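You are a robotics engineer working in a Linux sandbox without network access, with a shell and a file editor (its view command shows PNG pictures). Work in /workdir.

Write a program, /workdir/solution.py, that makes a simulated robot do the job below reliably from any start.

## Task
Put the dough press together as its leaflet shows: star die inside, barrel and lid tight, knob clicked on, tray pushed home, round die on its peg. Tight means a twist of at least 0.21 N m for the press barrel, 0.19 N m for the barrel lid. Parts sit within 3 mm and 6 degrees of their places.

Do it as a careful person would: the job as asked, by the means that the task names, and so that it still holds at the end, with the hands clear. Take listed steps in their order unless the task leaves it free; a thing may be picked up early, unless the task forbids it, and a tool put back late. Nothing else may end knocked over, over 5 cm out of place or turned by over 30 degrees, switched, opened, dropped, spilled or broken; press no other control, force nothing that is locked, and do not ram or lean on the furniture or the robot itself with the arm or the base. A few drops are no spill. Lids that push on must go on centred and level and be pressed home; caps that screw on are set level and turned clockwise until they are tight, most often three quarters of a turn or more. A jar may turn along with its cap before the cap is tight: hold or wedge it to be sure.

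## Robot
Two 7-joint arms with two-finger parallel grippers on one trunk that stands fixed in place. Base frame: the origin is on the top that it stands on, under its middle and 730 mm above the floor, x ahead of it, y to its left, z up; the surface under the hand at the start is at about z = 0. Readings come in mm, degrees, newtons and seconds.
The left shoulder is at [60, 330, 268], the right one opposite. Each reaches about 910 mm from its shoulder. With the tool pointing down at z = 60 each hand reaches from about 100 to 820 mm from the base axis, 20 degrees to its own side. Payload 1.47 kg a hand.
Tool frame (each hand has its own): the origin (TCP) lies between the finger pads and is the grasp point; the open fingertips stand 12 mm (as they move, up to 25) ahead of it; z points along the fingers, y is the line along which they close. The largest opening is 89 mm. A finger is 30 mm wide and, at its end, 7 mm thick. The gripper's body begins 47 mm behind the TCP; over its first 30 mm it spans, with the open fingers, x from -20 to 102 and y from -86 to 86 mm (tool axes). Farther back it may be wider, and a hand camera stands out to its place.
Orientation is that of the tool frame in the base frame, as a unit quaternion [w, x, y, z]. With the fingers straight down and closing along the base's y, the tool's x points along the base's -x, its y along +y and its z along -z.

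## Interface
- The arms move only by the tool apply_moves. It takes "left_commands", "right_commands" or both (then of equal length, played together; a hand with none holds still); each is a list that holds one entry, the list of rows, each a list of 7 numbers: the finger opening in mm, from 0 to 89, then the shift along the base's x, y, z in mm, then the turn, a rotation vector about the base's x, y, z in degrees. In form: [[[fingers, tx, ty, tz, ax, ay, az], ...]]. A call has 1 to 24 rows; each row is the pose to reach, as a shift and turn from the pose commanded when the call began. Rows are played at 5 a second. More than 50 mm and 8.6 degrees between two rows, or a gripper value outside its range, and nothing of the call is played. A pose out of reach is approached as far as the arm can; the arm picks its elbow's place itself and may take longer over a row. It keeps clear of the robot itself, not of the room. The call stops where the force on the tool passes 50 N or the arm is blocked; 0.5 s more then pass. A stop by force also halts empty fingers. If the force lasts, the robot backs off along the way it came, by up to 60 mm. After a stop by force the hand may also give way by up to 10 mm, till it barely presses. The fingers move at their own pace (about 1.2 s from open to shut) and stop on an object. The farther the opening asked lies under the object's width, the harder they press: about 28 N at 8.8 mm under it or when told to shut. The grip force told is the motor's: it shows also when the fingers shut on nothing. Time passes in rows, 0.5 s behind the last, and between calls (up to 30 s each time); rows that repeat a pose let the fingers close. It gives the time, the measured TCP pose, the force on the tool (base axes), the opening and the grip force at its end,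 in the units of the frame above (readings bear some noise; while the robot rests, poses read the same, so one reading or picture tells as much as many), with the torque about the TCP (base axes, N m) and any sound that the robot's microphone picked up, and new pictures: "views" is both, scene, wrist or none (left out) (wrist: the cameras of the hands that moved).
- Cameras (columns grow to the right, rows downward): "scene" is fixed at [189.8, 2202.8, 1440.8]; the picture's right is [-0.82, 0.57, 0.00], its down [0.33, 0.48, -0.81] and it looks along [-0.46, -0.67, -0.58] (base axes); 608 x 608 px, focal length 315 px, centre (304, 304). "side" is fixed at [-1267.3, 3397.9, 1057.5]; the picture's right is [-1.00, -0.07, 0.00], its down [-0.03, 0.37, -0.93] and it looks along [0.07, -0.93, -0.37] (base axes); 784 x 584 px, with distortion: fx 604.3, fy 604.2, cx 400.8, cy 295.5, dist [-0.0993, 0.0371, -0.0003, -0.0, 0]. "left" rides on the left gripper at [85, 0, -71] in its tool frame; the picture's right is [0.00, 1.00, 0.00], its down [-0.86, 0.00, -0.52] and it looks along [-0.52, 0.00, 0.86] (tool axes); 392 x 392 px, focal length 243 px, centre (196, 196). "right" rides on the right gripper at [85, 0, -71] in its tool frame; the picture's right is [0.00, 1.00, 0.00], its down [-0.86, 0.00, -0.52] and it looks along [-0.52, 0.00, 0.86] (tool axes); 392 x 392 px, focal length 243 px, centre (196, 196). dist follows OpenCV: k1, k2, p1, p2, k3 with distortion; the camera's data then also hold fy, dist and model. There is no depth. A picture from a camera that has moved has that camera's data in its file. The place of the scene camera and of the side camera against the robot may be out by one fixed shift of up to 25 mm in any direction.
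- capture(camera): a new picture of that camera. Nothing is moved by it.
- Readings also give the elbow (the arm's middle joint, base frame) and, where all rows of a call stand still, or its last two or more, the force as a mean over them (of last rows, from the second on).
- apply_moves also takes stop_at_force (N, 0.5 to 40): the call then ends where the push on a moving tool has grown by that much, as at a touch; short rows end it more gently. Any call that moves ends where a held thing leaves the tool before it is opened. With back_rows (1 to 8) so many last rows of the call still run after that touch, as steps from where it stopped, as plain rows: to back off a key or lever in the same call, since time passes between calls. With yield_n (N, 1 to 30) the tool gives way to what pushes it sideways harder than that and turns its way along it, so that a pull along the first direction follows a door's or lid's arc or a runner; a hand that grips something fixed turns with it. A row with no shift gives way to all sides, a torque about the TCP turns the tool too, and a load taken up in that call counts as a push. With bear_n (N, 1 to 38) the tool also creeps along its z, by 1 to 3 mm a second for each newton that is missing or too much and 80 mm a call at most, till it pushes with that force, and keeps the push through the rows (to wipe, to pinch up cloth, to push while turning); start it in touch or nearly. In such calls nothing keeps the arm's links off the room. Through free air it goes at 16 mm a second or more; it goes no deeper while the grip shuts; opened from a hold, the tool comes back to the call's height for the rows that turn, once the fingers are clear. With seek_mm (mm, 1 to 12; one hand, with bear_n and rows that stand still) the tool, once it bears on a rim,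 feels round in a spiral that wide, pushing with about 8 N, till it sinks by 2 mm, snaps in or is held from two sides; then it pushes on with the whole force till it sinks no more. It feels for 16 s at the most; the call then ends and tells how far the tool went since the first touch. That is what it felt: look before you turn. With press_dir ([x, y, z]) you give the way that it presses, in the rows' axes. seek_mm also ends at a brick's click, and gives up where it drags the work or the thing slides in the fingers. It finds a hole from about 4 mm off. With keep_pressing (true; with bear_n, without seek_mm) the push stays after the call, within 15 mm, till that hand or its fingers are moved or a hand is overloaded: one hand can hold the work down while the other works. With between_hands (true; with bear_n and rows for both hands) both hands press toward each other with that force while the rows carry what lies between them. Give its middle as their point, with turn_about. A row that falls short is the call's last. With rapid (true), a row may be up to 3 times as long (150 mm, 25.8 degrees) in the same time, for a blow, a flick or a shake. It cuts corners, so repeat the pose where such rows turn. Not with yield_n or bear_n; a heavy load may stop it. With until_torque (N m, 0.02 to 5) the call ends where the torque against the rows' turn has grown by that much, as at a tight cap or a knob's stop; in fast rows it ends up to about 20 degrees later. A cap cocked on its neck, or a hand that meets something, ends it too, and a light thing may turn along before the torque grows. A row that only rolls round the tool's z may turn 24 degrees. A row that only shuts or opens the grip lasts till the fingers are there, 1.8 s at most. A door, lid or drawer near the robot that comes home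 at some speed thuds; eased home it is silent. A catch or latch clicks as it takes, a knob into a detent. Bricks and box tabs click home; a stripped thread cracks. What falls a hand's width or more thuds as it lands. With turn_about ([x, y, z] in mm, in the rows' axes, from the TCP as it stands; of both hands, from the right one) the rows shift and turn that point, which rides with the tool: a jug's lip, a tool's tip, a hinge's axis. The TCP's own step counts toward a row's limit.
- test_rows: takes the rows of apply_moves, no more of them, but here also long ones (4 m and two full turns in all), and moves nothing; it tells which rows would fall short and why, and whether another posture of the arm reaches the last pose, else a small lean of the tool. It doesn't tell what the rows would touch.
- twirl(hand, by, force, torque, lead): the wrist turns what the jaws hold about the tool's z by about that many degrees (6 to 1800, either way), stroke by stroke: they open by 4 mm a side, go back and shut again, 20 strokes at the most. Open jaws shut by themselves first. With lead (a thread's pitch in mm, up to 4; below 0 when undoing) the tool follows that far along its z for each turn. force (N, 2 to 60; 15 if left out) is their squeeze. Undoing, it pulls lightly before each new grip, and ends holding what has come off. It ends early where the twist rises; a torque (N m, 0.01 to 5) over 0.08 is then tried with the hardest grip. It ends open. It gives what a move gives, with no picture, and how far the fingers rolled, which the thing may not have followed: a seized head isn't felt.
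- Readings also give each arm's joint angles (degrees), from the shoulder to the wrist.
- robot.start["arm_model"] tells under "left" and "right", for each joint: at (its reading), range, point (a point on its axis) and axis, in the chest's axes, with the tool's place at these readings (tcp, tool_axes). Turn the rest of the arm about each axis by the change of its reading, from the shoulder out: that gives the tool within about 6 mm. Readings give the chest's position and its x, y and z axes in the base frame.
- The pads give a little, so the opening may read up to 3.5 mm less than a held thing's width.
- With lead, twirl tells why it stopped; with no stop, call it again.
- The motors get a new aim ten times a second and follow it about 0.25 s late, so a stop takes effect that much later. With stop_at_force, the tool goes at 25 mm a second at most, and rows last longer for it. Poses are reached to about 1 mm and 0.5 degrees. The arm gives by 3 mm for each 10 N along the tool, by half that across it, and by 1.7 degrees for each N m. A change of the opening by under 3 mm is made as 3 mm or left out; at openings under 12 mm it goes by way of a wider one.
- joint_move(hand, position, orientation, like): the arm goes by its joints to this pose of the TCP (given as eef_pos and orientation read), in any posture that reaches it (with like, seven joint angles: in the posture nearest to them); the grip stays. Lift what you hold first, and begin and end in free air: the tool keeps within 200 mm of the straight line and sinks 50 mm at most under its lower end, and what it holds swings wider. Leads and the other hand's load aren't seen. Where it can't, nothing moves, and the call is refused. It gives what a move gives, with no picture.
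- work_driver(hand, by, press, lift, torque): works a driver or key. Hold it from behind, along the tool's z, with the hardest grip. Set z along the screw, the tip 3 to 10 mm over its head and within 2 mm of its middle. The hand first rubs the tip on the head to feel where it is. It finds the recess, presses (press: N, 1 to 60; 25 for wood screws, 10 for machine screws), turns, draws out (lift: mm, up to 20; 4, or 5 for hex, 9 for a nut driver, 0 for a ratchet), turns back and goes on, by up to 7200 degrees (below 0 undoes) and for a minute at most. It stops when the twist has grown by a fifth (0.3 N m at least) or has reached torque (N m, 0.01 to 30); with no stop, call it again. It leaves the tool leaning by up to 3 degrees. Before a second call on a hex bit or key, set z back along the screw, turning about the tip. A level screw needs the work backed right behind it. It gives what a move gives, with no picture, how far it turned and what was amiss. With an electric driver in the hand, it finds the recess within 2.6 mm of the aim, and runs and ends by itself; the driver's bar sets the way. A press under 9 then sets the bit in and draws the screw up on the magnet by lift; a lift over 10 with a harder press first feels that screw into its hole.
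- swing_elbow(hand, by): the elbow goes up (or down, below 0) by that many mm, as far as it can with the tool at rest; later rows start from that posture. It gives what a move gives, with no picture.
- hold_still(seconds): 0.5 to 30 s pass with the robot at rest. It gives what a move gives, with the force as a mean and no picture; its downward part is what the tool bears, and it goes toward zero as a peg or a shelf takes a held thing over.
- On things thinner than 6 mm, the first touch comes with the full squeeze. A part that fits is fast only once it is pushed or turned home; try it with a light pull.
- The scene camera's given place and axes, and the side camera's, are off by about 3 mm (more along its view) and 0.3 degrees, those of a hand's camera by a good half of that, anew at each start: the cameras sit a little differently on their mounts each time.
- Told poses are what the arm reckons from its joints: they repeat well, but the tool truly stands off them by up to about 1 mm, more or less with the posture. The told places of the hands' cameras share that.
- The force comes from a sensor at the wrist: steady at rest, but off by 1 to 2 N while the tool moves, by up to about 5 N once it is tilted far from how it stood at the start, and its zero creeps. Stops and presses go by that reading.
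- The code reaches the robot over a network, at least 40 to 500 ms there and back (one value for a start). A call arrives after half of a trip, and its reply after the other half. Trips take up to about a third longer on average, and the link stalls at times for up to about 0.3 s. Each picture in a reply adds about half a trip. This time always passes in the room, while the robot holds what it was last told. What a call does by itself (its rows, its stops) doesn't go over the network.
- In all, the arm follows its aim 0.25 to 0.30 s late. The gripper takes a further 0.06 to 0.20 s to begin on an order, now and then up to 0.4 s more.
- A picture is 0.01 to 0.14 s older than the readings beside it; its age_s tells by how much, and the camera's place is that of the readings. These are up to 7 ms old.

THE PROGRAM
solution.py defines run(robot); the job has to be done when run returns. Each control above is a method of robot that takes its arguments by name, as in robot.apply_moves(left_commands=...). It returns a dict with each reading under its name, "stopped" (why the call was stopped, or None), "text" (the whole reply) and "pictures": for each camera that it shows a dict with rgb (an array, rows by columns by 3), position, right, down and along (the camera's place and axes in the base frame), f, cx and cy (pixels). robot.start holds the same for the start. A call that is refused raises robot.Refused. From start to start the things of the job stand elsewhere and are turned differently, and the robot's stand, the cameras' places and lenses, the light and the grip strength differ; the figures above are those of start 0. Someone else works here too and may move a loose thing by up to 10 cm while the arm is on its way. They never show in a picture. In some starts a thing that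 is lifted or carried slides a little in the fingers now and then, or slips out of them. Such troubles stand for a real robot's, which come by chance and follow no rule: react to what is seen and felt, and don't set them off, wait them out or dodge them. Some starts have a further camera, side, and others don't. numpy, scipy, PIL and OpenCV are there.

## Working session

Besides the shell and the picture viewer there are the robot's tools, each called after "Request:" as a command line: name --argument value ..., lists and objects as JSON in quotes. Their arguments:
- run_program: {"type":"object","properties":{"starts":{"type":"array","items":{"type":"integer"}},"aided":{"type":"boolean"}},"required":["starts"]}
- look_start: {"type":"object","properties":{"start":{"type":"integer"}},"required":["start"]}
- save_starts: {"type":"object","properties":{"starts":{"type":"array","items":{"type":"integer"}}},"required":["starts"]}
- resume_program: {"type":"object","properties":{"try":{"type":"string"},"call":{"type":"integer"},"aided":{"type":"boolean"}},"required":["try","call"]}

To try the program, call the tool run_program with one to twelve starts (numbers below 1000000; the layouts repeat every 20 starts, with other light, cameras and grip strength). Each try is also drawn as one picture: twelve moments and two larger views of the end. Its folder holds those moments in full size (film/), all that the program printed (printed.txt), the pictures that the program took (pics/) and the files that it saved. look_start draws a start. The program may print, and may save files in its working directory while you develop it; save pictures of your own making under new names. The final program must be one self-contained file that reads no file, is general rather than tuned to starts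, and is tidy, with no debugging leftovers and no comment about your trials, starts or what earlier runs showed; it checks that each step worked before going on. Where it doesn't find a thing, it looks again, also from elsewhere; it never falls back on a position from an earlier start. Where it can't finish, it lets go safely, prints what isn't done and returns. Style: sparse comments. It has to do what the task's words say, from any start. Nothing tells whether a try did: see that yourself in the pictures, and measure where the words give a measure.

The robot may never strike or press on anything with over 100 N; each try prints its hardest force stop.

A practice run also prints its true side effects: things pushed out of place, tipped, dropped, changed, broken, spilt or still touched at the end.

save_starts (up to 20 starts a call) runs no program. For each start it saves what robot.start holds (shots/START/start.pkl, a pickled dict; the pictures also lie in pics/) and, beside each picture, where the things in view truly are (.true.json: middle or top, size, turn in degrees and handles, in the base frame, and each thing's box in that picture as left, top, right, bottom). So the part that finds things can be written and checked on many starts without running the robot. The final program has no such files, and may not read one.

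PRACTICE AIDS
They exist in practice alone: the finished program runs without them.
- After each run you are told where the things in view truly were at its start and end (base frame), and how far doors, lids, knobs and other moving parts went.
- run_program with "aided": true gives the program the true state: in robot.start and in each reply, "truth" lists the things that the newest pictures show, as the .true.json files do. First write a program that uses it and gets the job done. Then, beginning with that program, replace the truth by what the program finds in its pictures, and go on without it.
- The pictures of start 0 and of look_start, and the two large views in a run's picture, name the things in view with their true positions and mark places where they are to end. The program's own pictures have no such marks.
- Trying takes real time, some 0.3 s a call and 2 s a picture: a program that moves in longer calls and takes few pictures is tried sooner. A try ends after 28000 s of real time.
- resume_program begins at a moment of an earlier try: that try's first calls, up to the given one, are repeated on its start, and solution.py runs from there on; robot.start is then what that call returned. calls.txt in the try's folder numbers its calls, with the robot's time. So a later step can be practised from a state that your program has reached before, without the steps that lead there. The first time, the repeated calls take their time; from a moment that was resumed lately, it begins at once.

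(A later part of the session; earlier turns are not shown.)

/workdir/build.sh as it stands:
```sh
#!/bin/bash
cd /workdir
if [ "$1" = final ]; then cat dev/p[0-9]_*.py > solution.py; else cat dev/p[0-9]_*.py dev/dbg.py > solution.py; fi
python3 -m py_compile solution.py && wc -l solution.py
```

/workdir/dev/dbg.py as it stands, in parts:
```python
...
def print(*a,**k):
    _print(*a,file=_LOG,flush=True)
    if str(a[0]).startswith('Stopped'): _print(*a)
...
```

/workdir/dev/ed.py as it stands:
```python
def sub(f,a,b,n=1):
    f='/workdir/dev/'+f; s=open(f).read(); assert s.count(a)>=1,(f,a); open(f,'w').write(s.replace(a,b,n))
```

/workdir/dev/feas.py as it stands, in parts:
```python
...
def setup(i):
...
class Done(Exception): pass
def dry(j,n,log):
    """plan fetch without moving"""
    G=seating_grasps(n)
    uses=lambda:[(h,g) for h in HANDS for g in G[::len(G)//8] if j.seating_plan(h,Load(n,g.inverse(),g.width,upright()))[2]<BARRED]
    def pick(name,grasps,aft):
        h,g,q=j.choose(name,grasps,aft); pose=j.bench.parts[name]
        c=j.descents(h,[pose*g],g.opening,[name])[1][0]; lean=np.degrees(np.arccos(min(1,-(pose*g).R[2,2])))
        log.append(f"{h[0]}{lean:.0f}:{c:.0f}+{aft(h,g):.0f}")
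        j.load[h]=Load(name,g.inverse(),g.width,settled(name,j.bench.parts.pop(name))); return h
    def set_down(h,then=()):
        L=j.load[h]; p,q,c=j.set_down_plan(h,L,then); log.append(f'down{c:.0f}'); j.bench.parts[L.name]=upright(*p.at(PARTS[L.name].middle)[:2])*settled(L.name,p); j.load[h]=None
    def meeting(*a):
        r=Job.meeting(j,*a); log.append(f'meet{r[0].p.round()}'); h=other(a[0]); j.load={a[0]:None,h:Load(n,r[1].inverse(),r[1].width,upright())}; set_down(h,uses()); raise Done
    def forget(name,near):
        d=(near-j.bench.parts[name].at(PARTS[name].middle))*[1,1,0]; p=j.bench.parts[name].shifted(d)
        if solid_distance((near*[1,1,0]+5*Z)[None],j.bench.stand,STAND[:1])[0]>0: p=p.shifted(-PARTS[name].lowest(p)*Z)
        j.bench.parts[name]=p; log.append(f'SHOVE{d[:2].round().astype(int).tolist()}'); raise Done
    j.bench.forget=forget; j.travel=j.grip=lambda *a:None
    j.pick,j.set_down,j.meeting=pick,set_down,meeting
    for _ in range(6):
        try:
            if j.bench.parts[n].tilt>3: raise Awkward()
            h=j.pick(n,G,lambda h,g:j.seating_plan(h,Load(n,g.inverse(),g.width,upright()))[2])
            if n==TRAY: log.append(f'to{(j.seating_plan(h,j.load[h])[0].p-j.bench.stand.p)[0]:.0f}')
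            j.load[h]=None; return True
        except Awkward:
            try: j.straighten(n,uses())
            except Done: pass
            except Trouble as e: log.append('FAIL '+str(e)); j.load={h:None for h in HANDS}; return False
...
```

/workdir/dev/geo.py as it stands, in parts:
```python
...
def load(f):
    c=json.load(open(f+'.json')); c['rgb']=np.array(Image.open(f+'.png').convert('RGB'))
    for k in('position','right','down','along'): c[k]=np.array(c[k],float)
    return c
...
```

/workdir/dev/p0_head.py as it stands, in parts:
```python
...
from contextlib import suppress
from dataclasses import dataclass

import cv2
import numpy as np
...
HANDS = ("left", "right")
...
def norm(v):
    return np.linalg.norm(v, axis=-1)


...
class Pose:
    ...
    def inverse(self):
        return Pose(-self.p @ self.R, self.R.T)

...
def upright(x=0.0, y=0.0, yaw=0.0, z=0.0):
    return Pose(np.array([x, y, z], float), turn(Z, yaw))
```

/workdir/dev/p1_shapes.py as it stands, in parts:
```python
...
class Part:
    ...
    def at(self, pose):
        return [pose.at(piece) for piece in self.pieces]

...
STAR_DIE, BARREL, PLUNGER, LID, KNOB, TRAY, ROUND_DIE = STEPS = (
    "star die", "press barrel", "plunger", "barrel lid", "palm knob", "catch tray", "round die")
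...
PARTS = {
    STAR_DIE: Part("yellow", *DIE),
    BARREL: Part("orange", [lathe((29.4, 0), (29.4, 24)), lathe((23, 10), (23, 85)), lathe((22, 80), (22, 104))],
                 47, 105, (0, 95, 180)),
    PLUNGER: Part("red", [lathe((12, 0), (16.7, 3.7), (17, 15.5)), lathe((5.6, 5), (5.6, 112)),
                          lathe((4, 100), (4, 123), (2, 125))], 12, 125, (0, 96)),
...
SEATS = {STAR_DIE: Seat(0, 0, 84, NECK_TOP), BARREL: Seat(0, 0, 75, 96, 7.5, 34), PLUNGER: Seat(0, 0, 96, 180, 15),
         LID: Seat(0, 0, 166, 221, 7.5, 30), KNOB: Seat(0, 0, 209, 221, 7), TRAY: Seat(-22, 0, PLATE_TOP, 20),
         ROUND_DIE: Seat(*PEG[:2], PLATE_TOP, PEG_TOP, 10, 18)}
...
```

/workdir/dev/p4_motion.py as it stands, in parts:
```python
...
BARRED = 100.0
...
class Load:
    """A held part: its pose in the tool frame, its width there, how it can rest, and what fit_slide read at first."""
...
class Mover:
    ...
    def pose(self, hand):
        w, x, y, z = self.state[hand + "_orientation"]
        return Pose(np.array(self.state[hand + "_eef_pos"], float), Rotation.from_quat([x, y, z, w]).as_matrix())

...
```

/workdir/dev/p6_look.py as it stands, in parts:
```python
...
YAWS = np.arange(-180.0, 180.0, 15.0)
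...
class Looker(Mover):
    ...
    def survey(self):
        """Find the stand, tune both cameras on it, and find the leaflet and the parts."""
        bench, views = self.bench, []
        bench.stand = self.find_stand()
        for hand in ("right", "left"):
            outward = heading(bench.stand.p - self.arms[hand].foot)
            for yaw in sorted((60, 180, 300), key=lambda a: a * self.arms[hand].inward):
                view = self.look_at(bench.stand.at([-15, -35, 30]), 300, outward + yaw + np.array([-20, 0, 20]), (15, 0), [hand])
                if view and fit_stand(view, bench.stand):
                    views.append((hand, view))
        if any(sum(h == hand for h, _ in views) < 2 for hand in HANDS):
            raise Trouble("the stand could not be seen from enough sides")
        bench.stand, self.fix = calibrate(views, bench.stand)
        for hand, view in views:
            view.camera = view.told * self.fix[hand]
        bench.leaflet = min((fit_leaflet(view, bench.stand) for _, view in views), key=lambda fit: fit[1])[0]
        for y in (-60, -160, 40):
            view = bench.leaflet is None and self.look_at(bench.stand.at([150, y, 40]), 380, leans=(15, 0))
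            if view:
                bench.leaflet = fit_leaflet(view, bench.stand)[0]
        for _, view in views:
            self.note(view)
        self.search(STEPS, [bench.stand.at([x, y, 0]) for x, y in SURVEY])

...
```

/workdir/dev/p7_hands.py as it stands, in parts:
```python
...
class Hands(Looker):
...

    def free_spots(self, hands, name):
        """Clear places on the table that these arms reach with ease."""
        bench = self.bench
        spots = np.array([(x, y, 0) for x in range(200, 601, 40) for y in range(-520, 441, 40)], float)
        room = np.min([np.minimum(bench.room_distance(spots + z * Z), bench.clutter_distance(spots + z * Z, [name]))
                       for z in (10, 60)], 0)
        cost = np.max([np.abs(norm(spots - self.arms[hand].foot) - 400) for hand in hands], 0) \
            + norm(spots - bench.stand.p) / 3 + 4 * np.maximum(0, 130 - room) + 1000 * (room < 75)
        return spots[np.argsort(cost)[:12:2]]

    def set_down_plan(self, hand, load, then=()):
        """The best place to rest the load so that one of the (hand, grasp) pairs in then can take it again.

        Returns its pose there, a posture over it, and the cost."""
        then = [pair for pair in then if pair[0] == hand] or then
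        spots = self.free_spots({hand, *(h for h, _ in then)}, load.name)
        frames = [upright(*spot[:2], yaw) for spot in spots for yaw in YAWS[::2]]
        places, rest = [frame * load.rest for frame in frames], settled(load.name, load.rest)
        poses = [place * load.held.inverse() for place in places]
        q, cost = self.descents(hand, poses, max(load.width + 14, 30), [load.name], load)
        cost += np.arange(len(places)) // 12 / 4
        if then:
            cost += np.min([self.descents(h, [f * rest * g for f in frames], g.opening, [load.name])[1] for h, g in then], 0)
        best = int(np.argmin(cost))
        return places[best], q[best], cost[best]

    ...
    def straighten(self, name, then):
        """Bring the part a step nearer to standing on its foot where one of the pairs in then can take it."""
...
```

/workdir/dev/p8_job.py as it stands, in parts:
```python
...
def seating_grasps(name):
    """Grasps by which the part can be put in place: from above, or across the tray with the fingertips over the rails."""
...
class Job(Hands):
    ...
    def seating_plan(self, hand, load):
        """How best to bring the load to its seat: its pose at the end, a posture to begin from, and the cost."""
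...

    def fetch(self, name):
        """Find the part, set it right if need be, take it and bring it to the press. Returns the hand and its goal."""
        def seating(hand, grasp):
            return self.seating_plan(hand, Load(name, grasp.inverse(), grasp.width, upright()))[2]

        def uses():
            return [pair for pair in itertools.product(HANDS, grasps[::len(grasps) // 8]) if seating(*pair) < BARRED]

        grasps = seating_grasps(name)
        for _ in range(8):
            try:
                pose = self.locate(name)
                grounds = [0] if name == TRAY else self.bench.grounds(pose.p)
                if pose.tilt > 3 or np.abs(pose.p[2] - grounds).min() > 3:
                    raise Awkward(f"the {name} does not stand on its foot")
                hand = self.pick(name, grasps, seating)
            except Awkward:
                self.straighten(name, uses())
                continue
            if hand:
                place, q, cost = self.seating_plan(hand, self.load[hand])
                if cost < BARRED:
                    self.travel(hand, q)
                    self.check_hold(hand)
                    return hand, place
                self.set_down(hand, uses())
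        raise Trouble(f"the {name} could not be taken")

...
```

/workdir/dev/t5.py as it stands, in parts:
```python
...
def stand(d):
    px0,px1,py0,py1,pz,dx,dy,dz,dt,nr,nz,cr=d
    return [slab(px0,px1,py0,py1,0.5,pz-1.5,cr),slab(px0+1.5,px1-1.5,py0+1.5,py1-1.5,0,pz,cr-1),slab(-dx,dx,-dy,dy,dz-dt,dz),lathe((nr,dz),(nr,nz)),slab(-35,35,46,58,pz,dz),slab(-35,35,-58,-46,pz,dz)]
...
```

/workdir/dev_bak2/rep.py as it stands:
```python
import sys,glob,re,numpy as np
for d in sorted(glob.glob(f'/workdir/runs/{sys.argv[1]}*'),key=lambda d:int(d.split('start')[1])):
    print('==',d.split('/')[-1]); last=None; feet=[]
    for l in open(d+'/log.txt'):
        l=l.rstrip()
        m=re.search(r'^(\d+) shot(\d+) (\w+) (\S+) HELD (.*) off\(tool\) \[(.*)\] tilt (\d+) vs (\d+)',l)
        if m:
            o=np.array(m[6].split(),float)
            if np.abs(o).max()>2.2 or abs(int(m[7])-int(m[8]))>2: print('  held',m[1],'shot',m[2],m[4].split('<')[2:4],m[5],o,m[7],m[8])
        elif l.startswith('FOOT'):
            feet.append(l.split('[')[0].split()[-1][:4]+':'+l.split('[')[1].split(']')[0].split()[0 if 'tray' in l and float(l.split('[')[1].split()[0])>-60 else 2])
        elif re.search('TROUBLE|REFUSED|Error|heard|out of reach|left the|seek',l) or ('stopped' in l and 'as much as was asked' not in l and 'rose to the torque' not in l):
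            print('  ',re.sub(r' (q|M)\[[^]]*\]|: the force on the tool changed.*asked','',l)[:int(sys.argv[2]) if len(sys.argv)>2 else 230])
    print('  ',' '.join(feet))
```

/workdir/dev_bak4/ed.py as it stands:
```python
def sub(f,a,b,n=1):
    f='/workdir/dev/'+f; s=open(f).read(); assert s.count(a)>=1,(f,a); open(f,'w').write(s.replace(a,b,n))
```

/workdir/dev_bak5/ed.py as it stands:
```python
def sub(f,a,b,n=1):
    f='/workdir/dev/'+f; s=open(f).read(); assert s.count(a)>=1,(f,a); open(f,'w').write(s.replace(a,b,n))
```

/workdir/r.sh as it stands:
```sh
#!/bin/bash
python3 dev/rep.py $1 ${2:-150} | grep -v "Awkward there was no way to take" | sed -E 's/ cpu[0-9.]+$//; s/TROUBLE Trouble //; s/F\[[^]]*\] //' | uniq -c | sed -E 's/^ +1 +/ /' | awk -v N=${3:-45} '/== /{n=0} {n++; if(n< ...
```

```bash
cd /workdir/dev && PYTHONPATH=. python3 - <<'E'
from ed import sub
sub('p8_job.py','''    def fetch(self, name):
        """Find the part, set it right if need be, take it and bring it to the press. Returns the hand and its goal."""
        def seating(hand, grasp):
            return self.seating_plan(hand, Load(name, grasp.inverse(), grasp.width, upright()))[2]

        def uses():
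            return [pair for pair in itertools.product(HANDS, grasps[::len(grasps) // 8]) if seating(*pair) < BARRED]

        grasps = seating_grasps(name)
        for _ in range(8):''','''    def seating_cost(self, name, hand, grasp):
        return self.seating_plan(hand, Load(name, grasp.inverse(), grasp.width, upright()))[2]

    def uses(self, name):
        """A few (hand, grasp) pairs by which the part can be put in place."""
        grasps, pairs = seating_grasps(name), []
        grasps = grasps if name == TRAY else grasps[::len(grasps) // 8]
        for hand in HANDS:
            costs = [self.seating_cost(name, hand, grasp) for grasp in grasps]
            pairs += [(hand, grasps[k]) for k in np.argsort(costs)[:8] if costs[k] < BARRED]
        return pairs

    def fetch(self, name):
        """Find the part, set it right if need be, take it and bring it to the press. Returns the hand and its goal."""
        for _ in range(8):''')
sub('p8_job.py','''hand = self.pick(name, grasps, seating)''','''hand = self.pick(name, seating_grasps(name), partial(self.seating_cost, name))''')
sub('p8_job.py','''self.straighten(name, uses())''','''self.straighten(name, self.uses(name))''')
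sub('p8_job.py','''self.set_down(hand, uses())''','''self.set_down(hand, self.uses(name))''')
sub('p0_head.py','''from dataclasses import dataclass
''','''from dataclasses import dataclass
from functools import partial
''')
sub('p6_look.py','''        if any(sum(h == hand for h, _ in views) < 2 for hand in HANDS):''','''        if len(views) < 3:''')
sub('feas.py','''    uses=lambda:[(h,g) for h in HANDS for g in G[::len(G)//8] if j.seating_plan(h,Load(n,g.inverse(),g.width,upright()))[2]<BARRED]''','''    uses=lambda:j.uses(n)''')
E
export OMP_NUM_THREADS=1; (timeout 560 python3 grid2.py 0 370,-270 370,-220 320,-220 320,-170 270,130 > g1.txt 2>&1 &) ; timeout 560 python3 feas.py 0 1 2 3 4 5 6 7 8 9 10 11 12 13 14 15 16 17 18 19 > g2.txt 2>&1; cat g1.txt g2.txt | cut -c1-250
```

```text
370 -270 L 10 1 5 1 1 1 BAD catch tray [280.   0.   0.] r0:0+0 down0 l0:0+0 down0 r0:0+0 down0 l0:0+0 down0 r0:0+0 down0 l0:0+0 down0 1 62s
370 -270 L 11 1 3 1 1 1 BAD catch tray [280.   0.   0.] r0:0+0 down0 l0:0+0 down0 l0:0+0 down0 l0:0+0 down0 l0:0+0 down0 l0:0+0 down0 1 58s
370 -220 L 1 1 3 1 1 1 2 3 16s
370 -220 L 0 1 3 1 3 1 2 1 13s
320 -220 L 7 1 3 1 3 1 BAD catch tray [280.   0.   0.] r15:0+0 down0 l0:0+0 down0 l0:0+0 down0 l0:0+0 down0 l0:0+0 down0 l0:0+0 down0 3 67s
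0 die l0:1+0 | barr r50:6+2 down2 r0:0+1 | plun l0:12+0 | lid l0:1+4 | knob r0:2+1 | tray l10:1+2 to-46 | die r0:6+7 10s
1 die r0:4+0 | barr r45:3+3 down3 r0:0+0 | plun l30:1+1 down1 l0:0+0 | lid r0:0+4 | knob l0:0+0 | tray l0:1+4 to-55 | die r0:2+7 28s
2 die r0:0+0 | barr l46:5+1 down1 l0:0+0 | plun l0:0+0 | lid r0:1+4 | knob l0:4+0 | tray r10:5+3 to-58 | die r0:0+7 9s
3 die r0:1+1 | barr r45:1+1 down2 r0:0+1 | plun l0:0+0 | lid l0:1+4 | knob r45:1+1 down1 r0:0+1 | tray l0:5+7 to-55 | die r0:3+9 15s
4 die r0:0+0 | barr l46:7+3 down3 l0:1+0 | plun l0:0+0 | lid l0:2+4 | knob l0:5+0 | tray r0:9+3 to-55 | die r0:5+7 7s
5 die r0:0+0 | barr l46:8+2 down2 l0:0+0 | plun r0:0+0 | lid l0:0+4 | knob l0:0+0 | tray r10:3+3 to-58 | die l0:3+10 9s
6 die r0:1+0 | barr r45:2+3 down5 r0:4+0 | plun l0:0+0 | lid l0:2+4 | knob l0:1+0 | tray r30:3+2 to-22 | die l0:1+10 9s
7 die l0:1+0 | barr r45:3+1 down1 r0:0+0 | plun r0:0+0 | lid r0:0+4 | knob l0:1+0 | tray r10:5+3 to-58 | die l0:1+10 9s
8 die r0:1+0 | barr l46:6+1 down3 l0:0+0 | plun l56:1+1 down1 l0:0+0 | lid l0:2+4 | knob l0:4+0 | tray l10:1+5 to-58 | die l0:3+10 18s
9 die l0:0+0 | barr r45:5+3 down3 r0:1+1 | plun l0:0+0 | lid l0:5+4 | knob r45:1+2 down3 r0:2+1 | tray r10:7+22 to-78 | die l0:7+11 14s
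10 die r0:1+0 | barr r15:7+2 down7 r46:3+1 down2 r0:1+0 | plun r0:0+0 | lid r0:3+4 | knob l0:4+0 | tray l10:2+23 to-78 | die l0:1+12 11s
11 die r0:0+0 | barr r30:3+1 down3 r46:2+1 down2 r0:1+0 | plun r0:1+0 | lid r0:0+4 | knob r0:0+0 | tray l20:1+2 to-25 | die r0:1+8 12s
12 die r0:6+0 | barr r50:3+2 down2 r0:1+0 | plun r0:1+0 | lid l0:2+4 | knob l15:15+1 down2 l0:1+1 | tray l30:10+1 down3 l10:2+22 to-75 | die r30:1+1 down2 r0:1+9 18s
13 die r0:1+0 | barr l45:1+1 down2 l0:0+0 | plun l0:0+0 | lid l30:4+1 down1 l0:1+4 | knob l0:1+0 | tray r0:3+3 to-55 | die r0:8+7 10s
14 die l0:5+0 | barr r46:3+1 down2 r0:0+1 | plun l0:0+0 | lid l0:2+4 | knob r45:1+1 down1 r0:0+1 | tray l30:6+3 to-22 | die r30:2+1 down1 r0:0+7 15s
15 die l0:2+0 | barr r46:2+3 down5 r0:3+0 | plun r0:3+0 | lid l0:1+4 | knob l0:1+0 | tray r0:6+3 to-67 | die r0:5+7 8s
16 die r0:1+0 | barr r19:3+1 down5 r46:3+1 down2 r0:0+0 | plun l0:0+0 | lid r0:1+4 | knob l0:6+0 | tray l30:12+2 down2 l10:0+13 to-75 | die l0:1+12 18s
17 die l0:6+0 | barr r15:2+1 down3 r45:1+3 down3 r0:0+0 | plun l0:0+0 | lid r0:3+4 | knob l0:0+0 | tray r10:5+3 to-58 | die l0:2+10 11s
18 die r0:4+0 | barr r45:1+3 down4 r0:2+0 | plun l0:0+0 | lid l30:4+1 down1 l0:0+4 | knob r0:0+0 | tray r10:1+6 to-58 | die r0:2+7 12s
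19 die r0:0+0 | barr l46:11+2 down3 l0:1+0 | plun l0:0+0 | lid l0:0+4 | knob r0:3+0 | tray r10:4+3 to-58 | die r30:4+1 down1 r0:0+7 10s
```

```bash
cd /workdir && ./build.sh
```

```text
2015 solution.py
```

Request:
run_program --starts '[93,94,95,96,97,98,99,100,103,109,110,112]' --aided true

```text
start 93: the program ran to its end; ended at 701 s after 354 calls; force stops 0; side effects: none; picture: runs/034_start93/film.png
truly, at the start (base frame, mm): star die middle [353.0, 249.0, 6.0], turned 170.0 degrees; plunger middle [428.0, -3.0, 63.0], turned 12.0 degrees; catch tray middle [115.0, 109.0, 13.0], turned 69.0 degrees; round die middle [421.0, 132.0, 6.0], turned -34.0 degrees; press barrel middle [361.0, -287.0, 27.0], turned 80.0 degrees; barrel lid middle [175.0, 231.0, 10.0], turned -35.0 degrees; palm knob middle [374.0, -103.0, 15.0], turned 178.0 degrees; dough press leaflet middle [574.0, 60.0, 133.0], turned -90.0 degrees
truly, at the end (base frame, mm): star die middle [320.0, 80.0, 90.0], turned -167.0 degrees; plunger middle [320.0, 80.0, 159.0], turned -16.0 degrees; catch tray middle [298.0, 81.0, 25.0], turned -90.0 degrees; round die middle [290.0, -24.0, 18.0], turned 85.0 degrees; press barrel middle [320.0, 80.0, 127.0], turned 159.0 degrees; barrel lid middle [320.0, 80.0, 176.0], turned -145.0 degrees; palm knob middle [320.0, 80.0, 224.0], turned -136.0 degrees

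start 94: the program ran to its end; ended at 767 s after 406 calls; force stops 0; side effects: none; picture: runs/034_start94/film.png
truly, at the start (base frame, mm): star die middle [244.0, -221.0, 6.0], turned 48.0 degrees; plunger middle [393.0, 120.0, 63.0], turned 127.0 degrees; catch tray middle [188.0, 257.0, 13.0], turned 165.0 degrees; round die middle [169.0, -190.0, 6.0], turned 20.0 degrees; press barrel middle [377.0, -359.0, 27.0], turned 128.0 degrees; barrel lid middle [452.0, 23.0, 10.0], turned 90.0 degrees; palm knob middle [205.0, -417.0, 15.0], turned 81.0 degrees; dough press leaflet middle [626.0, -94.0, 133.0], turned -90.0 degrees
truly, at the end (base frame, mm): star die middle [370.0, -71.0, 90.0], turned 83.0 degrees; plunger middle [370.0, -71.0, 159.0], turned 138.0 degrees; catch tray middle [348.0, -70.0, 25.0], turned 90.0 degrees; round die middle [340.0, -175.0, 18.0], turned -91.0 degrees; press barrel middle [370.0, -70.0, 127.0], turned -180.0 degrees; barrel lid middle [370.0, -70.0, 176.0], turned 55.0 degrees; palm knob middle [370.0, -71.0, 224.0], turned 125.0 degrees

start 95: the program ran to its end; ended at 637 s after 328 calls; force stops 0; side effects: none; picture: runs/034_start95/film.png
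truly, at the start (base frame, mm): star die middle [386.0, 375.0, 6.0], turned 175.0 degrees; plunger middle [114.0, 73.0, 63.0], turned -64.0 degrees; catch tray middle [213.0, 254.0, 13.0], turned -135.0 degrees; round die middle [146.0, -45.0, 6.0], turned 47.0 degrees; press barrel middle [355.0, -209.0, 27.0], turned 16.0 degrees; barrel lid middle [389.0, 214.0, 10.0], turned 136.0 degrees; palm knob middle [405.0, -110.0, 15.0], turned -47.0 degrees; dough press leaflet middle [571.0, 117.0, 133.0], turned -88.0 degrees
truly, at the end (base frame, mm): star die middle [320.0, 80.0, 90.0], turned 115.0 degrees; plunger middle [320.0, 80.0, 159.0], turned -88.0 degrees; catch tray middle [298.0, 81.0, 25.0], turned 90.0 degrees; round die middle [290.0, -24.0, 18.0], turned -48.0 degrees; press barrel middle [320.0, 80.0, 127.0], turned -120.0 degrees; barrel lid middle [320.0, 80.0, 176.0], turned 161.0 degrees; palm knob middle [320.0, 80.0, 224.0], turned -73.0 degrees

start 96: the program ran to its end; ended at 788 s after 386 calls; force stops 0; side effects: none; picture: runs/034_start96/film.png
truly, at the start (base frame, mm): star die middle [359.0, 107.0, 6.0], turned -49.0 degrees; plunger middle [189.0, -27.0, 63.0], turned -113.0 degrees; catch tray middle [96.0, 174.0, 13.0], turned -38.0 degrees; round die middle [323.0, -231.0, 6.0], turned 5.0 degrees; press barrel middle [256.0, -419.0, 27.0], turned -70.0 degrees; barrel lid middle [359.0, 217.0, 10.0], turned -73.0 degrees; palm knob middle [91.0, -117.0, 15.0], turned -162.0 degrees; dough press leaflet middle [574.0, -40.0, 133.0], turned -90.0 degrees
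truly, at the end (base frame, mm): star die middle [320.0, -21.0, 90.0], turned -38.0 degrees; plunger middle [320.0, -20.0, 159.0], turned -75.0 degrees; catch tray middle [298.0, -20.0, 25.0], turned -90.0 degrees; round die middle [291.0, -125.0, 18.0], turned 36.0 degrees; press barrel middle [320.0, -20.0, 127.0], turned -148.0 degrees; barrel lid middle [320.0, -20.0, 176.0], turned -141.0 degrees; palm knob middle [320.0, -20.0, 224.0], turned -143.0 degrees

start 97: the program ran to its end; ended at 745 s after 404 calls; force stops 0; side effects: none; picture: runs/034_start97/film.png
truly, at the start (base frame, mm): star die middle [256.0, -24.0, 6.0], turned -105.0 degrees; plunger middle [404.0, 165.0, 63.0], turned 13.0 degrees; catch tray middle [204.0, 202.0, 13.0], turned 51.0 degrees; round die middle [193.0, -113.0, 6.0], turned -29.0 degrees; press barrel middle [134.0, -1.0, 27.0], turned -146.0 degrees; barrel lid middle [319.0, 183.0, 10.0], turned -18.0 degrees; palm knob middle [301.0, -179.0, 15.0], turned 6.0 degrees; dough press leaflet middle [624.0, 10.0, 133.0], turned -90.0 degrees
truly, at the end (base frame, mm): star die middle [370.0, 29.0, 90.0], turned -87.0 degrees; plunger middle [370.0, 30.0, 159.0], turned -10.0 degrees; catch tray middle [348.0, 31.0, 25.0], turned -90.0 degrees; round die middle [340.0, -75.0, 18.0], turned -125.0 degrees; press barrel middle [370.0, 30.0, 127.0], turned 177.0 degrees; barrel lid middle [370.0, 30.0, 176.0], turned -80.0 degrees; palm knob middle [370.0, 30.0, 224.0], turned 53.0 degrees

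start 98: the program ran to its end; ended at 802 s after 435 calls; force stops 0; side effects: none; picture: runs/034_start98/film.png
truly, at the start (base frame, mm): star die middle [213.0, 142.0, 6.0], turned -75.0 degrees; plunger middle [540.0, 352.0, 63.0], turned 108.0 degrees; catch tray middle [332.0, 215.0, 13.0], turned 15.0 degrees; press barrel middle [233.0, -243.0, 27.0], turned 99.0 degrees; barrel lid middle [187.0, 256.0, 10.0], turned 165.0 degrees; palm knob middle [442.0, -300.0, 15.0], turned 51.0 degrees; dough press leaflet middle [596.0, 35.0, 133.0], turned -90.0 degrees
truly, at the end (base frame, mm): star die middle [370.0, 29.0, 90.0], turned -123.0 degrees; plunger middle [370.0, 29.0, 159.0], turned 112.0 degrees; catch tray middle [349.0, 30.0, 25.0], turned 90.0 degrees; round die middle [340.0, -75.0, 18.0], turned -129.0 degrees; press barrel middle [370.0, 30.0, 127.0], turned 75.0 degrees; barrel lid middle [370.0, 30.0, 176.0], turned 15.0 degrees; palm knob middle [370.0, 29.0, 224.0], turned 18.0 degrees

start 99: the program ran to its end; ended at 565 s after 348 calls; force stops 0; side effects: none; picture: runs/034_start99/film.png
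truly, at the start (base frame, mm): star die middle [231.0, 28.0, 6.0], turned -93.0 degrees; plunger middle [475.0, -40.0, 63.0], turned 179.0 degrees; catch tray middle [298.0, 234.0, 13.0], turned 29.0 degrees; round die middle [144.0, -196.0, 6.0], turned -119.0 degrees; press barrel middle [425.0, -199.0, 27.0], turned 40.0 degrees; barrel lid middle [482.0, 299.0, 10.0], turned 162.0 degrees; palm knob middle [365.0, -338.0, 15.0], turned 42.0 degrees; dough press leaflet middle [608.0, 29.0, 133.0], turned -91.0 degrees
truly, at the end (base frame, mm): star die middle [370.0, 30.0, 90.0], turned -93.0 degrees; plunger middle [475.0, -40.0, 63.0], turned 179.0 degrees; catch tray middle [298.0, 234.0, 13.0], turned 29.0 degrees; round die middle [144.0, -196.0, 6.0], turned -119.0 degrees; press barrel middle [405.0, 517.0, 27.0], turned -155.0 degrees; barrel lid middle [482.0, 299.0, 10.0], turned 162.0 degrees; palm knob middle [365.0, -338.0, 15.0], turned 42.0 degrees
Stopped, as the press barrel was not found. Not fitted: press barrel, plunger, barrel lid, palm knob, catch tray, round die.

start 100: the program ran to its end; ended at 912 s after 514 calls; force stops 0; side effects: none; picture: runs/034_start100/film.png
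truly, at the start (base frame, mm): star die middle [334.0, 78.0, 6.0], turned -93.0 degrees; plunger middle [592.0, 159.0, 63.0], turned -108.0 degrees; catch tray middle [355.0, 174.0, 13.0], turned 66.0 degrees; round die middle [313.0, -283.0, 6.0], turned 31.0 degrees; press barrel middle [218.0, -258.0, 27.0], turned -98.0 degrees; barrel lid middle [182.0, -82.0, 10.0], turned 133.0 degrees; palm knob middle [368.0, -412.0, 15.0], turned -84.0 degrees; dough press leaflet middle [591.0, -112.0, 133.0], turned -90.0 degrees
truly, at the end (base frame, mm): star die middle [370.0, -70.0, 90.0], turned -129.0 degrees; plunger middle [370.0, -70.0, 159.0], turned -169.0 degrees; catch tray middle [348.0, -71.0, 25.0], turned -90.0 degrees; round die middle [340.0, -175.0, 18.0], turned -120.0 degrees; press barrel middle [370.0, -70.0, 127.0], turned 15.0 degrees; barrel lid middle [370.0, -70.0, 176.0], turned 160.0 degrees; palm knob middle [370.0, -70.0, 224.0], turned -71.0 degrees

start 103: the program ran to its end; ended at 800 s after 379 calls; force stops 0; side effects: none; picture: runs/034_start103/film.png
truly, at the start (base frame, mm): star die middle [320.0, 165.0, 6.0], turned 169.0 degrees; plunger middle [396.0, 80.0, 63.0], turned -175.0 degrees; catch tray middle [178.0, -199.0, 13.0], turned -34.0 degrees; round die middle [324.0, -15.0, 6.0], turned 162.0 degrees; press barrel middle [210.0, -549.0, 27.0], turned 18.0 degrees; barrel lid middle [415.0, -31.0, 10.0], turned -5.0 degrees; palm knob middle [260.0, -377.0, 15.0], turned -123.0 degrees; dough press leaflet middle [586.0, -180.0, 133.0], turned -92.0 degrees; caddy handle middle [460.0, 330.0, 67.0], turned -90.0 degrees; dye pot middle [360.0, 320.0, 29.0], turned -90.0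 degrees
truly, at the end (base frame, mm): star die middle [371.0, -170.0, 90.0], turned 140.0 degrees; plunger middle [370.0, -170.0, 159.0], turned 136.0 degrees; catch tray middle [348.0, -171.0, 25.0], turned 90.0 degrees; round die middle [340.0, -274.0, 18.0], turned 40.0 degrees; press barrel middle [370.0, -170.0, 127.0], turned -115.0 degrees; barrel lid middle [370.0, -170.0, 176.0], turned 1.0 degrees; palm knob middle [370.0, -170.0, 224.0], turned 2.0 degrees

start 109: the program ran to its end; ended at 782 s after 401 calls; force stops 0; side effects: none; picture: runs/034_start109/film.png
truly, at the start (base frame, mm): star die middle [399.0, 177.0, 6.0], turned 110.0 degrees; plunger middle [468.0, 300.0, 63.0], turned -57.0 degrees; catch tray middle [192.0, 194.0, 13.0], turned -37.0 degrees; round die middle [67.0, -119.0, 6.0], turned 83.0 degrees; press barrel middle [348.0, -325.0, 27.0], turned -69.0 degrees; barrel lid middle [135.0, -26.0, 10.0], turned -168.0 degrees; palm knob middle [247.0, -374.0, 15.0], turned -60.0 degrees; dough press leaflet middle [568.0, -8.0, 133.0], turned -92.0 degrees
truly, at the end (base frame, mm): plunger middle [320.0, 30.0, 159.0], turned -111.0 degrees; catch tray middle [298.0, 31.0, 25.0], turned 90.0 degrees; round die middle [291.0, -75.0, 18.0], turned -36.0 degrees; press barrel middle [320.0, 30.0, 127.0], turned -155.0 degrees; barrel lid middle [320.0, 30.0, 176.0], turned -141.0 degrees; palm knob middle [320.0, 30.0, 224.0], turned 22.0 degrees

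start 110: the program ran to its end; ended at 753 s after 356 calls; force stops 0; side effects: none; picture: runs/034_start110/film.png
truly, at the start (base frame, mm): star die middle [179.0, 21.0, 6.0], turned -51.0 degrees; plunger middle [335.0, 175.0, 63.0], turned 44.0 degrees; catch tray middle [366.0, 357.0, 13.0], turned -146.0 degrees; round die middle [335.0, -256.0, 6.0], turned 37.0 degrees; press barrel middle [406.0, -67.0, 27.0], turned 95.0 degrees; barrel lid middle [166.0, 111.0, 10.0], turned -141.0 degrees; palm knob middle [272.0, -331.0, 15.0], turned 86.0 degrees; dough press leaflet middle [561.0, -57.0, 133.0], turned -90.0 degrees; caddy handle middle [410.0, 480.0, 67.0], turned -90.0 degrees
truly, at the end (base frame, mm): star die middle [320.0, -20.0, 90.0], turned -82.0 degrees; plunger middle [320.0, -20.0, 159.0], turned 64.0 degrees; catch tray middle [298.0, -19.0, 25.0], turned 90.0 degrees; round die middle [290.0, -124.0, 18.0], turned -8.0 degrees; press barrel middle [320.0, -20.0, 127.0], turned -119.0 degrees; barrel lid middle [320.0, -20.0, 176.0], turned -151.0 degrees; palm knob middle [320.0, -20.0, 224.0], turned 58.0 degrees

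start 112: the program ran to its end; ended at 854 s after 397 calls; force stops 0; side effects: none; picture: runs/034_start112/film.png
truly, at the start (base frame, mm): plunger middle [332.0, 283.0, 63.0], turned 14.0 degrees; catch tray middle [183.0, 392.0, 13.0], turned -2.0 degrees; press barrel middle [206.0, -332.0, 27.0], turned -50.0 degrees; barrel lid middle [359.0, 114.0, 10.0], turned -62.0 degrees; palm knob middle [97.0, -10.0, 15.0], turned -119.0 degrees; dough press leaflet middle [524.0, 10.0, 133.0], turned -90.0 degrees; caddy handle middle [360.0, 530.0, 67.0], turned -90.0 degrees; dye pot middle [260.0, 620.0, 29.0], turned -90.0 degrees; dye pot middle [260.0, 520.0, 29.0], turned -90.0 degrees; pot caddy middle [250.0, 790.0, 19.0], turned -90.0 degrees; pot lid middle [160.0, 620.0, 11.0], turned -90.0 degrees; dye pot caddy leaflet middle [523.0, 790.0, 133.0], turned -90.0 degrees; pot lid middle [160.0, 520.0, 11.0], turned -90.0 degrees; dropper middle [354.0, 982.0, 58.0], turned -90.0 degrees; dye pot middle [260.0, 960.0, 29.0], turned -90.0 degrees
truly, at the end (base frame, mm): plunger middle [270.0, 30.0, 159.0], turned -14.0 degrees; catch tray middle [248.0, 30.0, 25.0], turned 89.0 degrees; round die middle [240.0, -74.0, 18.0], turned -158.0 degrees; press barrel middle [270.0, 30.0, 127.0], turned -114.0 degrees; barrel lid middle [270.0, 30.0, 176.0], turned -124.0 degrees; palm knob middle [270.0, 30.0, 224.0], turned 28.0 degrees
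```

```bash
cd /workdir && ./r.sh 034 130 16 | grep -v "^ (" | head -70; grep -n "TROUBLE Trouble" -B7 -A2 runs/034_start99/log.txt | sed -E 's/F\[[^]]*\] M\[[^]]*\] //' | cut -c1-200 | tail -34
```

```text
 == 034_start93
 held 289 shot 43 ['check_hold', 'fetch'] catch tray [0.6 0.2 2.8] 3 0
 == 034_start94
 89 t145.6 l leg<follow<travel<set_down<move  p[480.4 233.3 351.2] tilt49.8 w32.8/0.0 like-err14 !! heard: thud |
 the press barrel slipped out of the fingers
 EXAMINE press barrel [478.1 236.8  52.5] tilt 0 truth ([478.0, 237.0, 53.0], 0)
 held 122 shot 24 ['check_hold', 'fetch'] press barrel [ 0.2 -0.3  4. ] 0 0
 284 t570.0 l rise<pick<fetch<start_tray<slide_in  p[175.9 213.5 102.2] tilt30.0 w42.1/0.0 !! stopped in row 4 (l
 the catch tray slipped out of the fingers
 EXAMINE catch tray [184.1 241.6  13. ] tilt 0 truth ([184.0, 242.0, 13.0], 0)
 == 034_start95
 == 034_start96
 == 034_start97
 78 t124.1 r rise<pick<move<straighten<fetch  p[129.7  -4.6 123.2] tilt14.8 w32.8/0.0 !! stopped in row 5 (right 
 the press barrel slipped out of the fingers
 EXAMINE press barrel [125.5  -2.6  26.8] tilt 95 truth ([126.0, -2.0, 27.0], 95)
 EXAMINE press barrel [ 481.4 -360.3   26.8] tilt 95 truth ([482.0, -360.0, 27.0], 95)
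 EXAMINE press barrel [ 439.7 -319.8   52.5] tilt 0 truth ([440.0, -320.0, 53.0], 0)
 == 034_start98
 132 t208.8 r leg<follow<travel<set_down<move  p[ 357.4 -268.8  137.1] tilt45.7 w32.9/0.0 like-err3 !! stopped (r
 the press barrel slipped out of the fingers
 EXAMINE press barrel [ 491.5 -485.1   26.8] tilt 95 truth ([492.0, -485.0, 27.0], 95)
 EXAMINE press barrel [ 439.9 -438.5   52.5] tilt 0 truth ([440.0, -439.0, 53.0], 0)
 held 207 shot 37 ['check_hold', 'fetch'] press barrel [ 1.5 -0.2  7.2] 1 0
 == 034_start99
 113 t193.3 l rise<pick<fetch<lower<screw_on  p[440.1 400.8 150.7] tilt0.3 w33.2/0.1 !! stopped in row 4 (left ha
 the press barrel slipped out of the fingers
 TROUBLE Missing the press barrel was not found
 TROUBLE Blocked there was no clear way for the right arm
 REFUSED leg<follow<travel<look_at<hunt it found no way there; nothing moved
 TROUBLE Refusal joint_move was refused: it found no way there; nothing moved
 REFUSED leg<leg<follow<travel<look_at it found no way there; nothing moved
 TROUBLE Refusal joint_move was refused: it found no way there; nothing moved
 REFUSED leg<leg<leg<follow<travel it found no way there; nothing moved
 TROUBLE Refusal joint_move was refused: it found no way there; nothing moved
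 REFUSED leg<leg<leg<leg<follow it found no way there; nothing moved
 TROUBLE Refusal joint_move was refused: it found no way there; nothing moved
 TROUBLE Missing the press barrel was not found
 Stopped, as the press barrel was not found. Not fitted: press barrel, plunger, barrel lid, palm knob, catch tray, round die.
 == 034_start100
 120 t183.6 r leg<follow<travel<fetch<lower  p[357.5 -48.9 235.5] tilt0.9 w32.9/0.2 like-err3 !! stopped (right h
 the press barrel slipped out of the fingers
 EXAMINE press barrel [213.3 101.2  26.8] tilt 95 truth ([214.0, 101.0, 27.0], 95)
 149 t229.7 r rise<pick<move<straighten<fetch  p[209.5 103.8  99.8] tilt14.9 w32.9/0.1 !! stopped in row 4 (right ha
 the press barrel slipped out of the fingers
 EXAMINE press barrel [212.  107.6  26.8] tilt 95 truth ([213.0, 107.0, 27.0], 95)
 EXAMINE press barrel [197.8  76.8  26.8] tilt 95 truth ([198.0, 77.0, 27.0], 95)
 EXAMINE press barrel [439.8 278.5  52.5] tilt 0 truth ([440.0, 279.0, 53.0], 0)
 held 299 shot 56 ['check_hold', 'fetch'] plunger [ 0.  -0.4  4.1] 0 0
 held 306 shot 57 ['check_hold', 'lower'] plunger [0.1 0.3 4.4] 0 0
 330 t565.5 l rise<pick<fetch<lower<screw_on  p[181.8 -82.1  89.4] tilt0.2 w42.0/0.2 !! stopped in row 4 (left ha
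 the barrel lid slipped out of the fingers
 EXAMINE barrel lid [ 167.6 -119.    10. ] tilt 0 truth ([169.0, -119.0, 10.0], 0)
 == 034_start103
 == 034_start109
 87 t147.2 r leg<follow<travel<set_down<move  p[ 345.9 -313.6  113.1] tilt35.8 w45.0/0.0 like-err15 !! stopped (r
 the press barrel slipped out of the fingers
 EXAMINE press barrel [ 309.5 -313.5   26.8] tilt 95 truth ([309.0, -313.0, 27.0], 95)
 EXAMINE press barrel [ 440.4 -360.3   52.5] tilt 0 truth ([440.0, -360.0, 53.0], 0)
 == 034_start110
 == 034_start112
103-107 t183.5 l go<pick<fetch<lower<screw_on  p[439.4 400.8 135.1] tilt0.3 w60.1/0.1 q[-9, -8, -1, 142, 0, 46, 16]
104-108 t186.6 l touch<close_on<pick<fetch<lower {'stop_at_force': 8} p[439.5 400.9  85.1] tilt0.2 w60.1/0.0 q[-9, -2, -1, 145, 0, 36, 16]
105-109 t188.3 l grip<close_on<pick<fetch<lower  p[439.6 400.9  85.4] tilt0.2 w46.8/27.8 q[-9, -2, -1, 145, 0, 36, 16]
106-111 shot19 left pick<fetch<lower<screw_on<fit
107-SLIDE -0.2648930785167086
108-112 t191.5 l touch<pick<fetch<lower<screw_on {'stop_at_force': 12} p[439.2 400.8  95.5] tilt0.3 w46.8/27.4 q[-9, -3, -1, 145, 0, 38, 16]
109-113 t193.3 l rise<pick<fetch<lower<screw_on  p[440.1 400.8 150.7] tilt0.3 w33.2/0.1 q[-9, -10, -1, 141, 0, 48, 16] !! stopped in row 4 (left hand): the held thing left the tool; the commanded pose
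110:TROUBLE Trouble the press barrel slipped out of the fingers
111-115 t197.5 l rise<travel<look_at<hunt<locate  p[440.  401.5 171. ] tilt0.3 w33.2/0.1 q[-9, -12, -1, 140, 0, 52, 16]
112-116 t199.1 l leg<follow<travel<look_at<hunt  p[429.3 397.9 336.5] tilt15.1 w33.2/0.0 q[-9, -32, 0, 133, -2, 64, 6] like-err0
```

View /workdir/runs/034_start99/film.png

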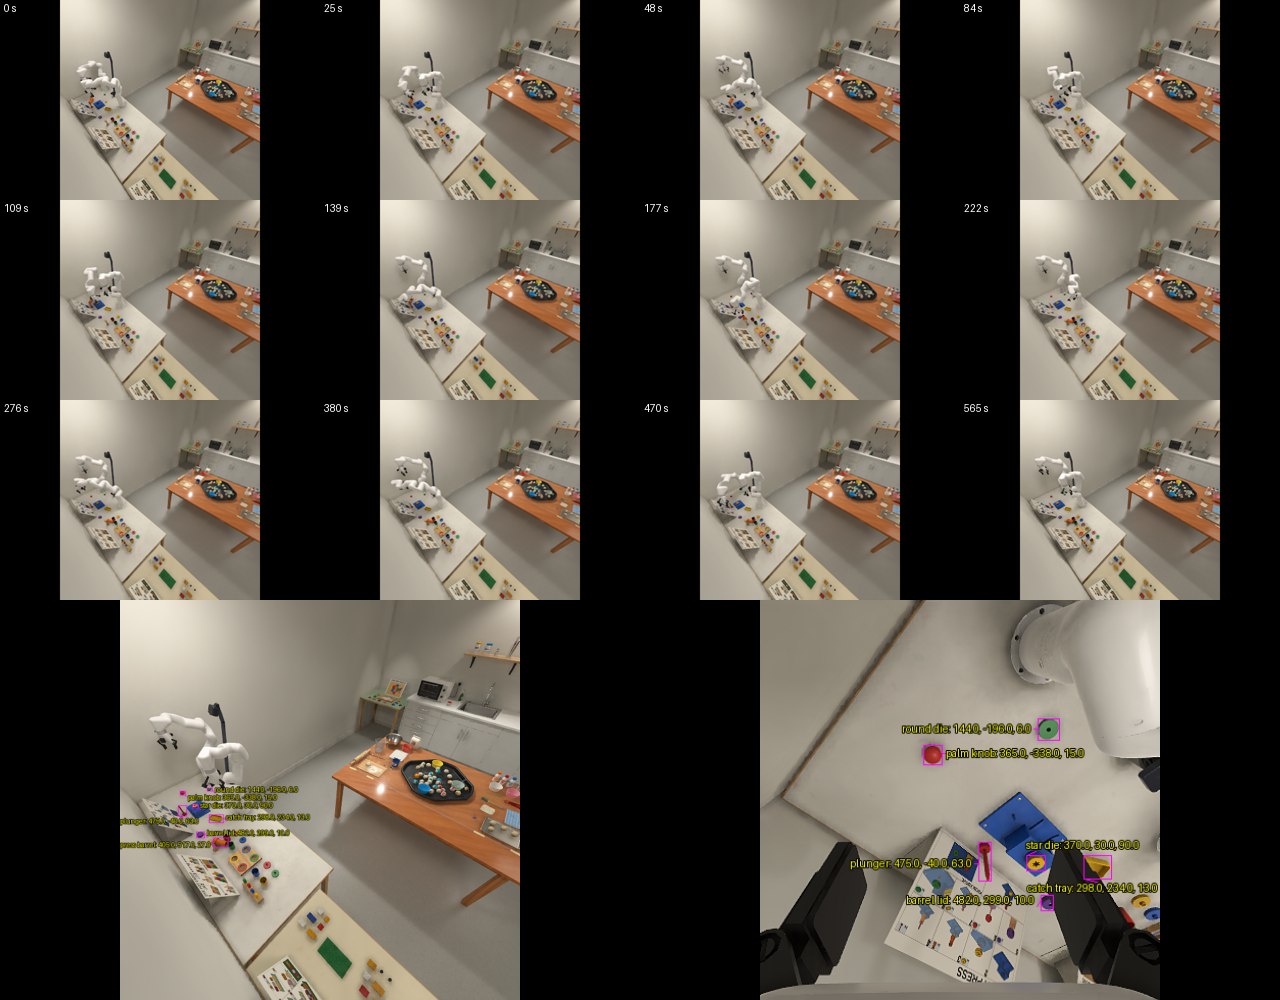

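```bash
cd /workdir/dev && cat > spots.py <<'E'
exec(open('/workdir/dev/feas.py').read().split("if __name__")[0])
for i in map(int,sys.argv[1:]):
    j=setup(i); out=[]
    for n in PARTS:
        log=[]; p0=j.bench.parts[n].at(PARTS[n].middle); ch=j.choose; last=[]
        def choose(name,*a): last.append(j.bench.parts[name].at(PARTS[name].middle)); return Job.choose(j,name,*a)
        j.choose=choose
        ok=dry(j,n,log); moves=sum('down' in l for l in log)
        if moves or not ok: out.append(f"{n.split()[-1][:4]}{'' if ok else ' BAD'} x{moves} c{sum(int(l[4:]) for l in log if 'down' in l)} {(last[-1]-j.bench.stand.p)[:2].round().astype(int).tolist()} d{norm((last[-1]-p0)[:2]):.0f}")
        j.bench.parts[n]=j.bench.stand*SEATS[n].pose(); j.bench.fitted.add(n)
    print(i,' | '.join(out),flush=True)
E
export OMP_NUM_THREADS=1; (python3 spots.py 0 1 2 3 4 5 6 7 8 9 > g1.txt 2>&1 &) ; python3 spots.py 10 11 12 13 14 15 16 17 18 19 > g2.txt 2>&1; sleep 15; cat g1.txt g2.txt
```

```text
0 barr x1 c2 [110, -410] d343
1 barr x1 c3 [70, -350] d257 | plun x1 c1 [190, 330] d493
2 barr x1 c1 [-170, -70] d45
3 barr x1 c2 [30, -350] d192 | knob x1 c1 [30, -350] d200
4 barr x1 c3 [70, 330] d644
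5 barr x1 c2 [30, 170] d450
6 barr x1 c5 [70, -360] d65
7 barr x1 c1 [70, -350] d83
8 barr x1 c3 [110, 250] d532 | plun x1 c1 [-170, -70] d426
9 barr x1 c3 [120, -390] d98 | knob x1 c3 [80, -390] d154
10 barr x2 c9 [120, -420] d375
11 barr x2 c5 [70, -370] d237
12 barr x1 c2 [130, -390] d196 | knob x1 c2 [170, 330] d505 | tray x1 c3 [130, 330] d219 | die x1 c2 [210, -390] d308
13 barr x1 c2 [120, 320] d692 | lid x1 c1 [120, 320] d314
14 barr x1 c2 [70, -370] d103 | knob x1 c1 [70, -370] d236 | die x1 c1 [70, -370] d368
15 barr x1 c5 [120, -360] d111
16 barr x2 c7 [120, -380] d185 | tray x1 c2 [120, 340] d374
17 barr x2 c6 [70, -350] d442
18 barr x1 c4 [190, -430] d363 | lid x1 c1 [70, 330] d274
19 barr x1 c3 [30, 370] d600 | die x1 c1 [70, -350] d321
```

```bash
cd /workdir/dev && PYTHONPATH=. python3 - <<'E'
from ed import sub
sub('p7_hands.py','''    def free_spots(self, hands, name):
        """Clear places on the table that these arms reach with ease."""
        bench = self.bench
''','''    def free_spots(self, hands, name, near):
        """Clear places on the table that these arms reach with ease, by choice away from the kit next door; and their costs."""
        bench = self.bench
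''')
sub('p7_hands.py','''        cost = np.max([np.abs(norm(spots - self.arms[hand].foot) - 400) for hand in hands], 0) \\
            + norm(spots - bench.stand.p) / 3 + 4 * np.maximum(0, 130 - room) + 1000 * (room < 75)
        return spots[np.argsort(cost)[:12:2]]
''','''        cost = np.max([np.abs(norm(spots - self.arms[hand].foot) - 400) for hand in hands], 0) \\
            + (norm(spots - bench.stand.p) + norm(spots - near)) / 3 + 2 * np.maximum(0, spots[:, 1] - bench.stand.p[1] - 240) \\
            + 4 * np.maximum(0, 130 - room) + 1000 * (room < 75)
        best = np.argsort(cost)[:24:3]
        return spots[best], np.minimum(cost[best], 800) / 50
''')
sub('p7_hands.py','''        spots = self.free_spots({hand, *(h for h, _ in then)}, load.name)
''','''        near = self.bench.parts.get(load.name, self.pose(hand)).p
        spots, dislike = self.free_spots({hand, *(h for h, _ in then)}, load.name, near)
''')
sub('p7_hands.py','''        cost += np.arange(len(places)) // 12 / 4
''','''        cost += np.repeat(dislike, len(YAWS[::2]))
''')
E
export OMP_NUM_THREADS=1; (python3 spots.py 0 1 2 3 4 5 6 7 8 9 > g1.txt 2>&1 &) ; python3 spots.py 10 11 12 13 14 15 16 17 18 19 > g2.txt 2>&1; sleep 25; cat g1.txt g2.txt
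```

```text
0 barr x1 c10 [150, -410] d375
1 barr x1 c9 [70, -350] d257 | plun x1 c8 [30, 170] d286
2 barr x1 c9 [-170, -70] d45
3 barr x1 c8 [30, -350] d192 | knob x1 c7 [30, -350] d200
4 barr x1 c9 [30, 170] d481
5 barr x1 c9 [30, 170] d450
6 barr x1 c10 [70, -360] d65
7 barr x1 c7 [70, -350] d83
8 barr x1 c9 [-10, 170] d444 | plun x1 c9 [-10, 170] d253
9 barr x1 c8 [120, -390] d98 | knob x1 c9 [120, -390] d194
10 barr x2 c18 [120, -420] d375
11 barr x2 c16 [70, -370] d237
12 barr x1 c9 [170, -390] d236 | knob x1 c8 [170, -390] d490 | tray x1 c12 [170, 330] d259 | die x1 c8 [170, -390] d276
13 barr x1 c9 [80, -360] d40 | lid x1 c12 [80, 240] d242
14 barr x1 c7 [70, -370] d103 | knob x1 c6 [70, -370] d236 | die x1 c6 [70, -370] d368
15 barr x1 c10 [120, -360] d111
16 barr x2 c16 [120, -380] d185 | tray x1 c9 [0, 220] d226
17 barr x2 c16 [70, -350] d442
18 barr x1 c12 [230, -350] d375 | lid x1 c13 [70, 290] d262
19 barr x1 c9 [150, -350] d154 | die x1 c7 [70, -350] d321
```

```bash
cd /workdir/dev && PYTHONPATH=. python3 - <<'E'
from ed import sub
sub('p7_hands.py','np.minimum(cost[best], 800) / 50','np.clip(cost[best] - 300, 0, 500) / 50')
E
export OMP_NUM_THREADS=1; (timeout 570 python3 cover.py 0 45 > g1.txt 2>&1 &) ; timeout 570 python3 cover.py 1000 1035 > g2.txt 2>&1; sleep 5; for f in g1.txt g2.txt; do echo $f $(grep -c " OK " $f) ok $(grep -c " BAD " $f) bad; grep -v " OK " $f | cut -c1-190; done
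```

```text
g1.txt 44 ok 1 bad
29 BAD 18 star_die tilt 90 abs [350, 38, 33] rel [-20, 8] FAIL there was no way to get at the star die 2s
g2.txt 31 ok 4 bad
1002 BAD 12 plunger tilt 0 abs [98, -528, 62] rel [-172, -558] FAIL there was no way to get at the plunger 4s
1014 BAD 11 barrel_lid tilt 90 abs [57, 238, 28] rel [-313, 308] FAIL there was no way to get at the barrel lid 2s
1027 BAD 12 star_die tilt 90 abs [628, -504, 21] rel [358, -534] FAIL there was no way to get at the star die 2s
1034 BAD 12 round_die tilt 0 abs [620, 374, 6] rel [350, 344] FAIL there was no way to get at the round die 2s
```

```bash
cd /workdir && ./build.sh && rm -rf dev_bak5 && mkdir dev_bak5 && cp dev/*.py dev_bak5/
```

```text
2018 solution.py
```

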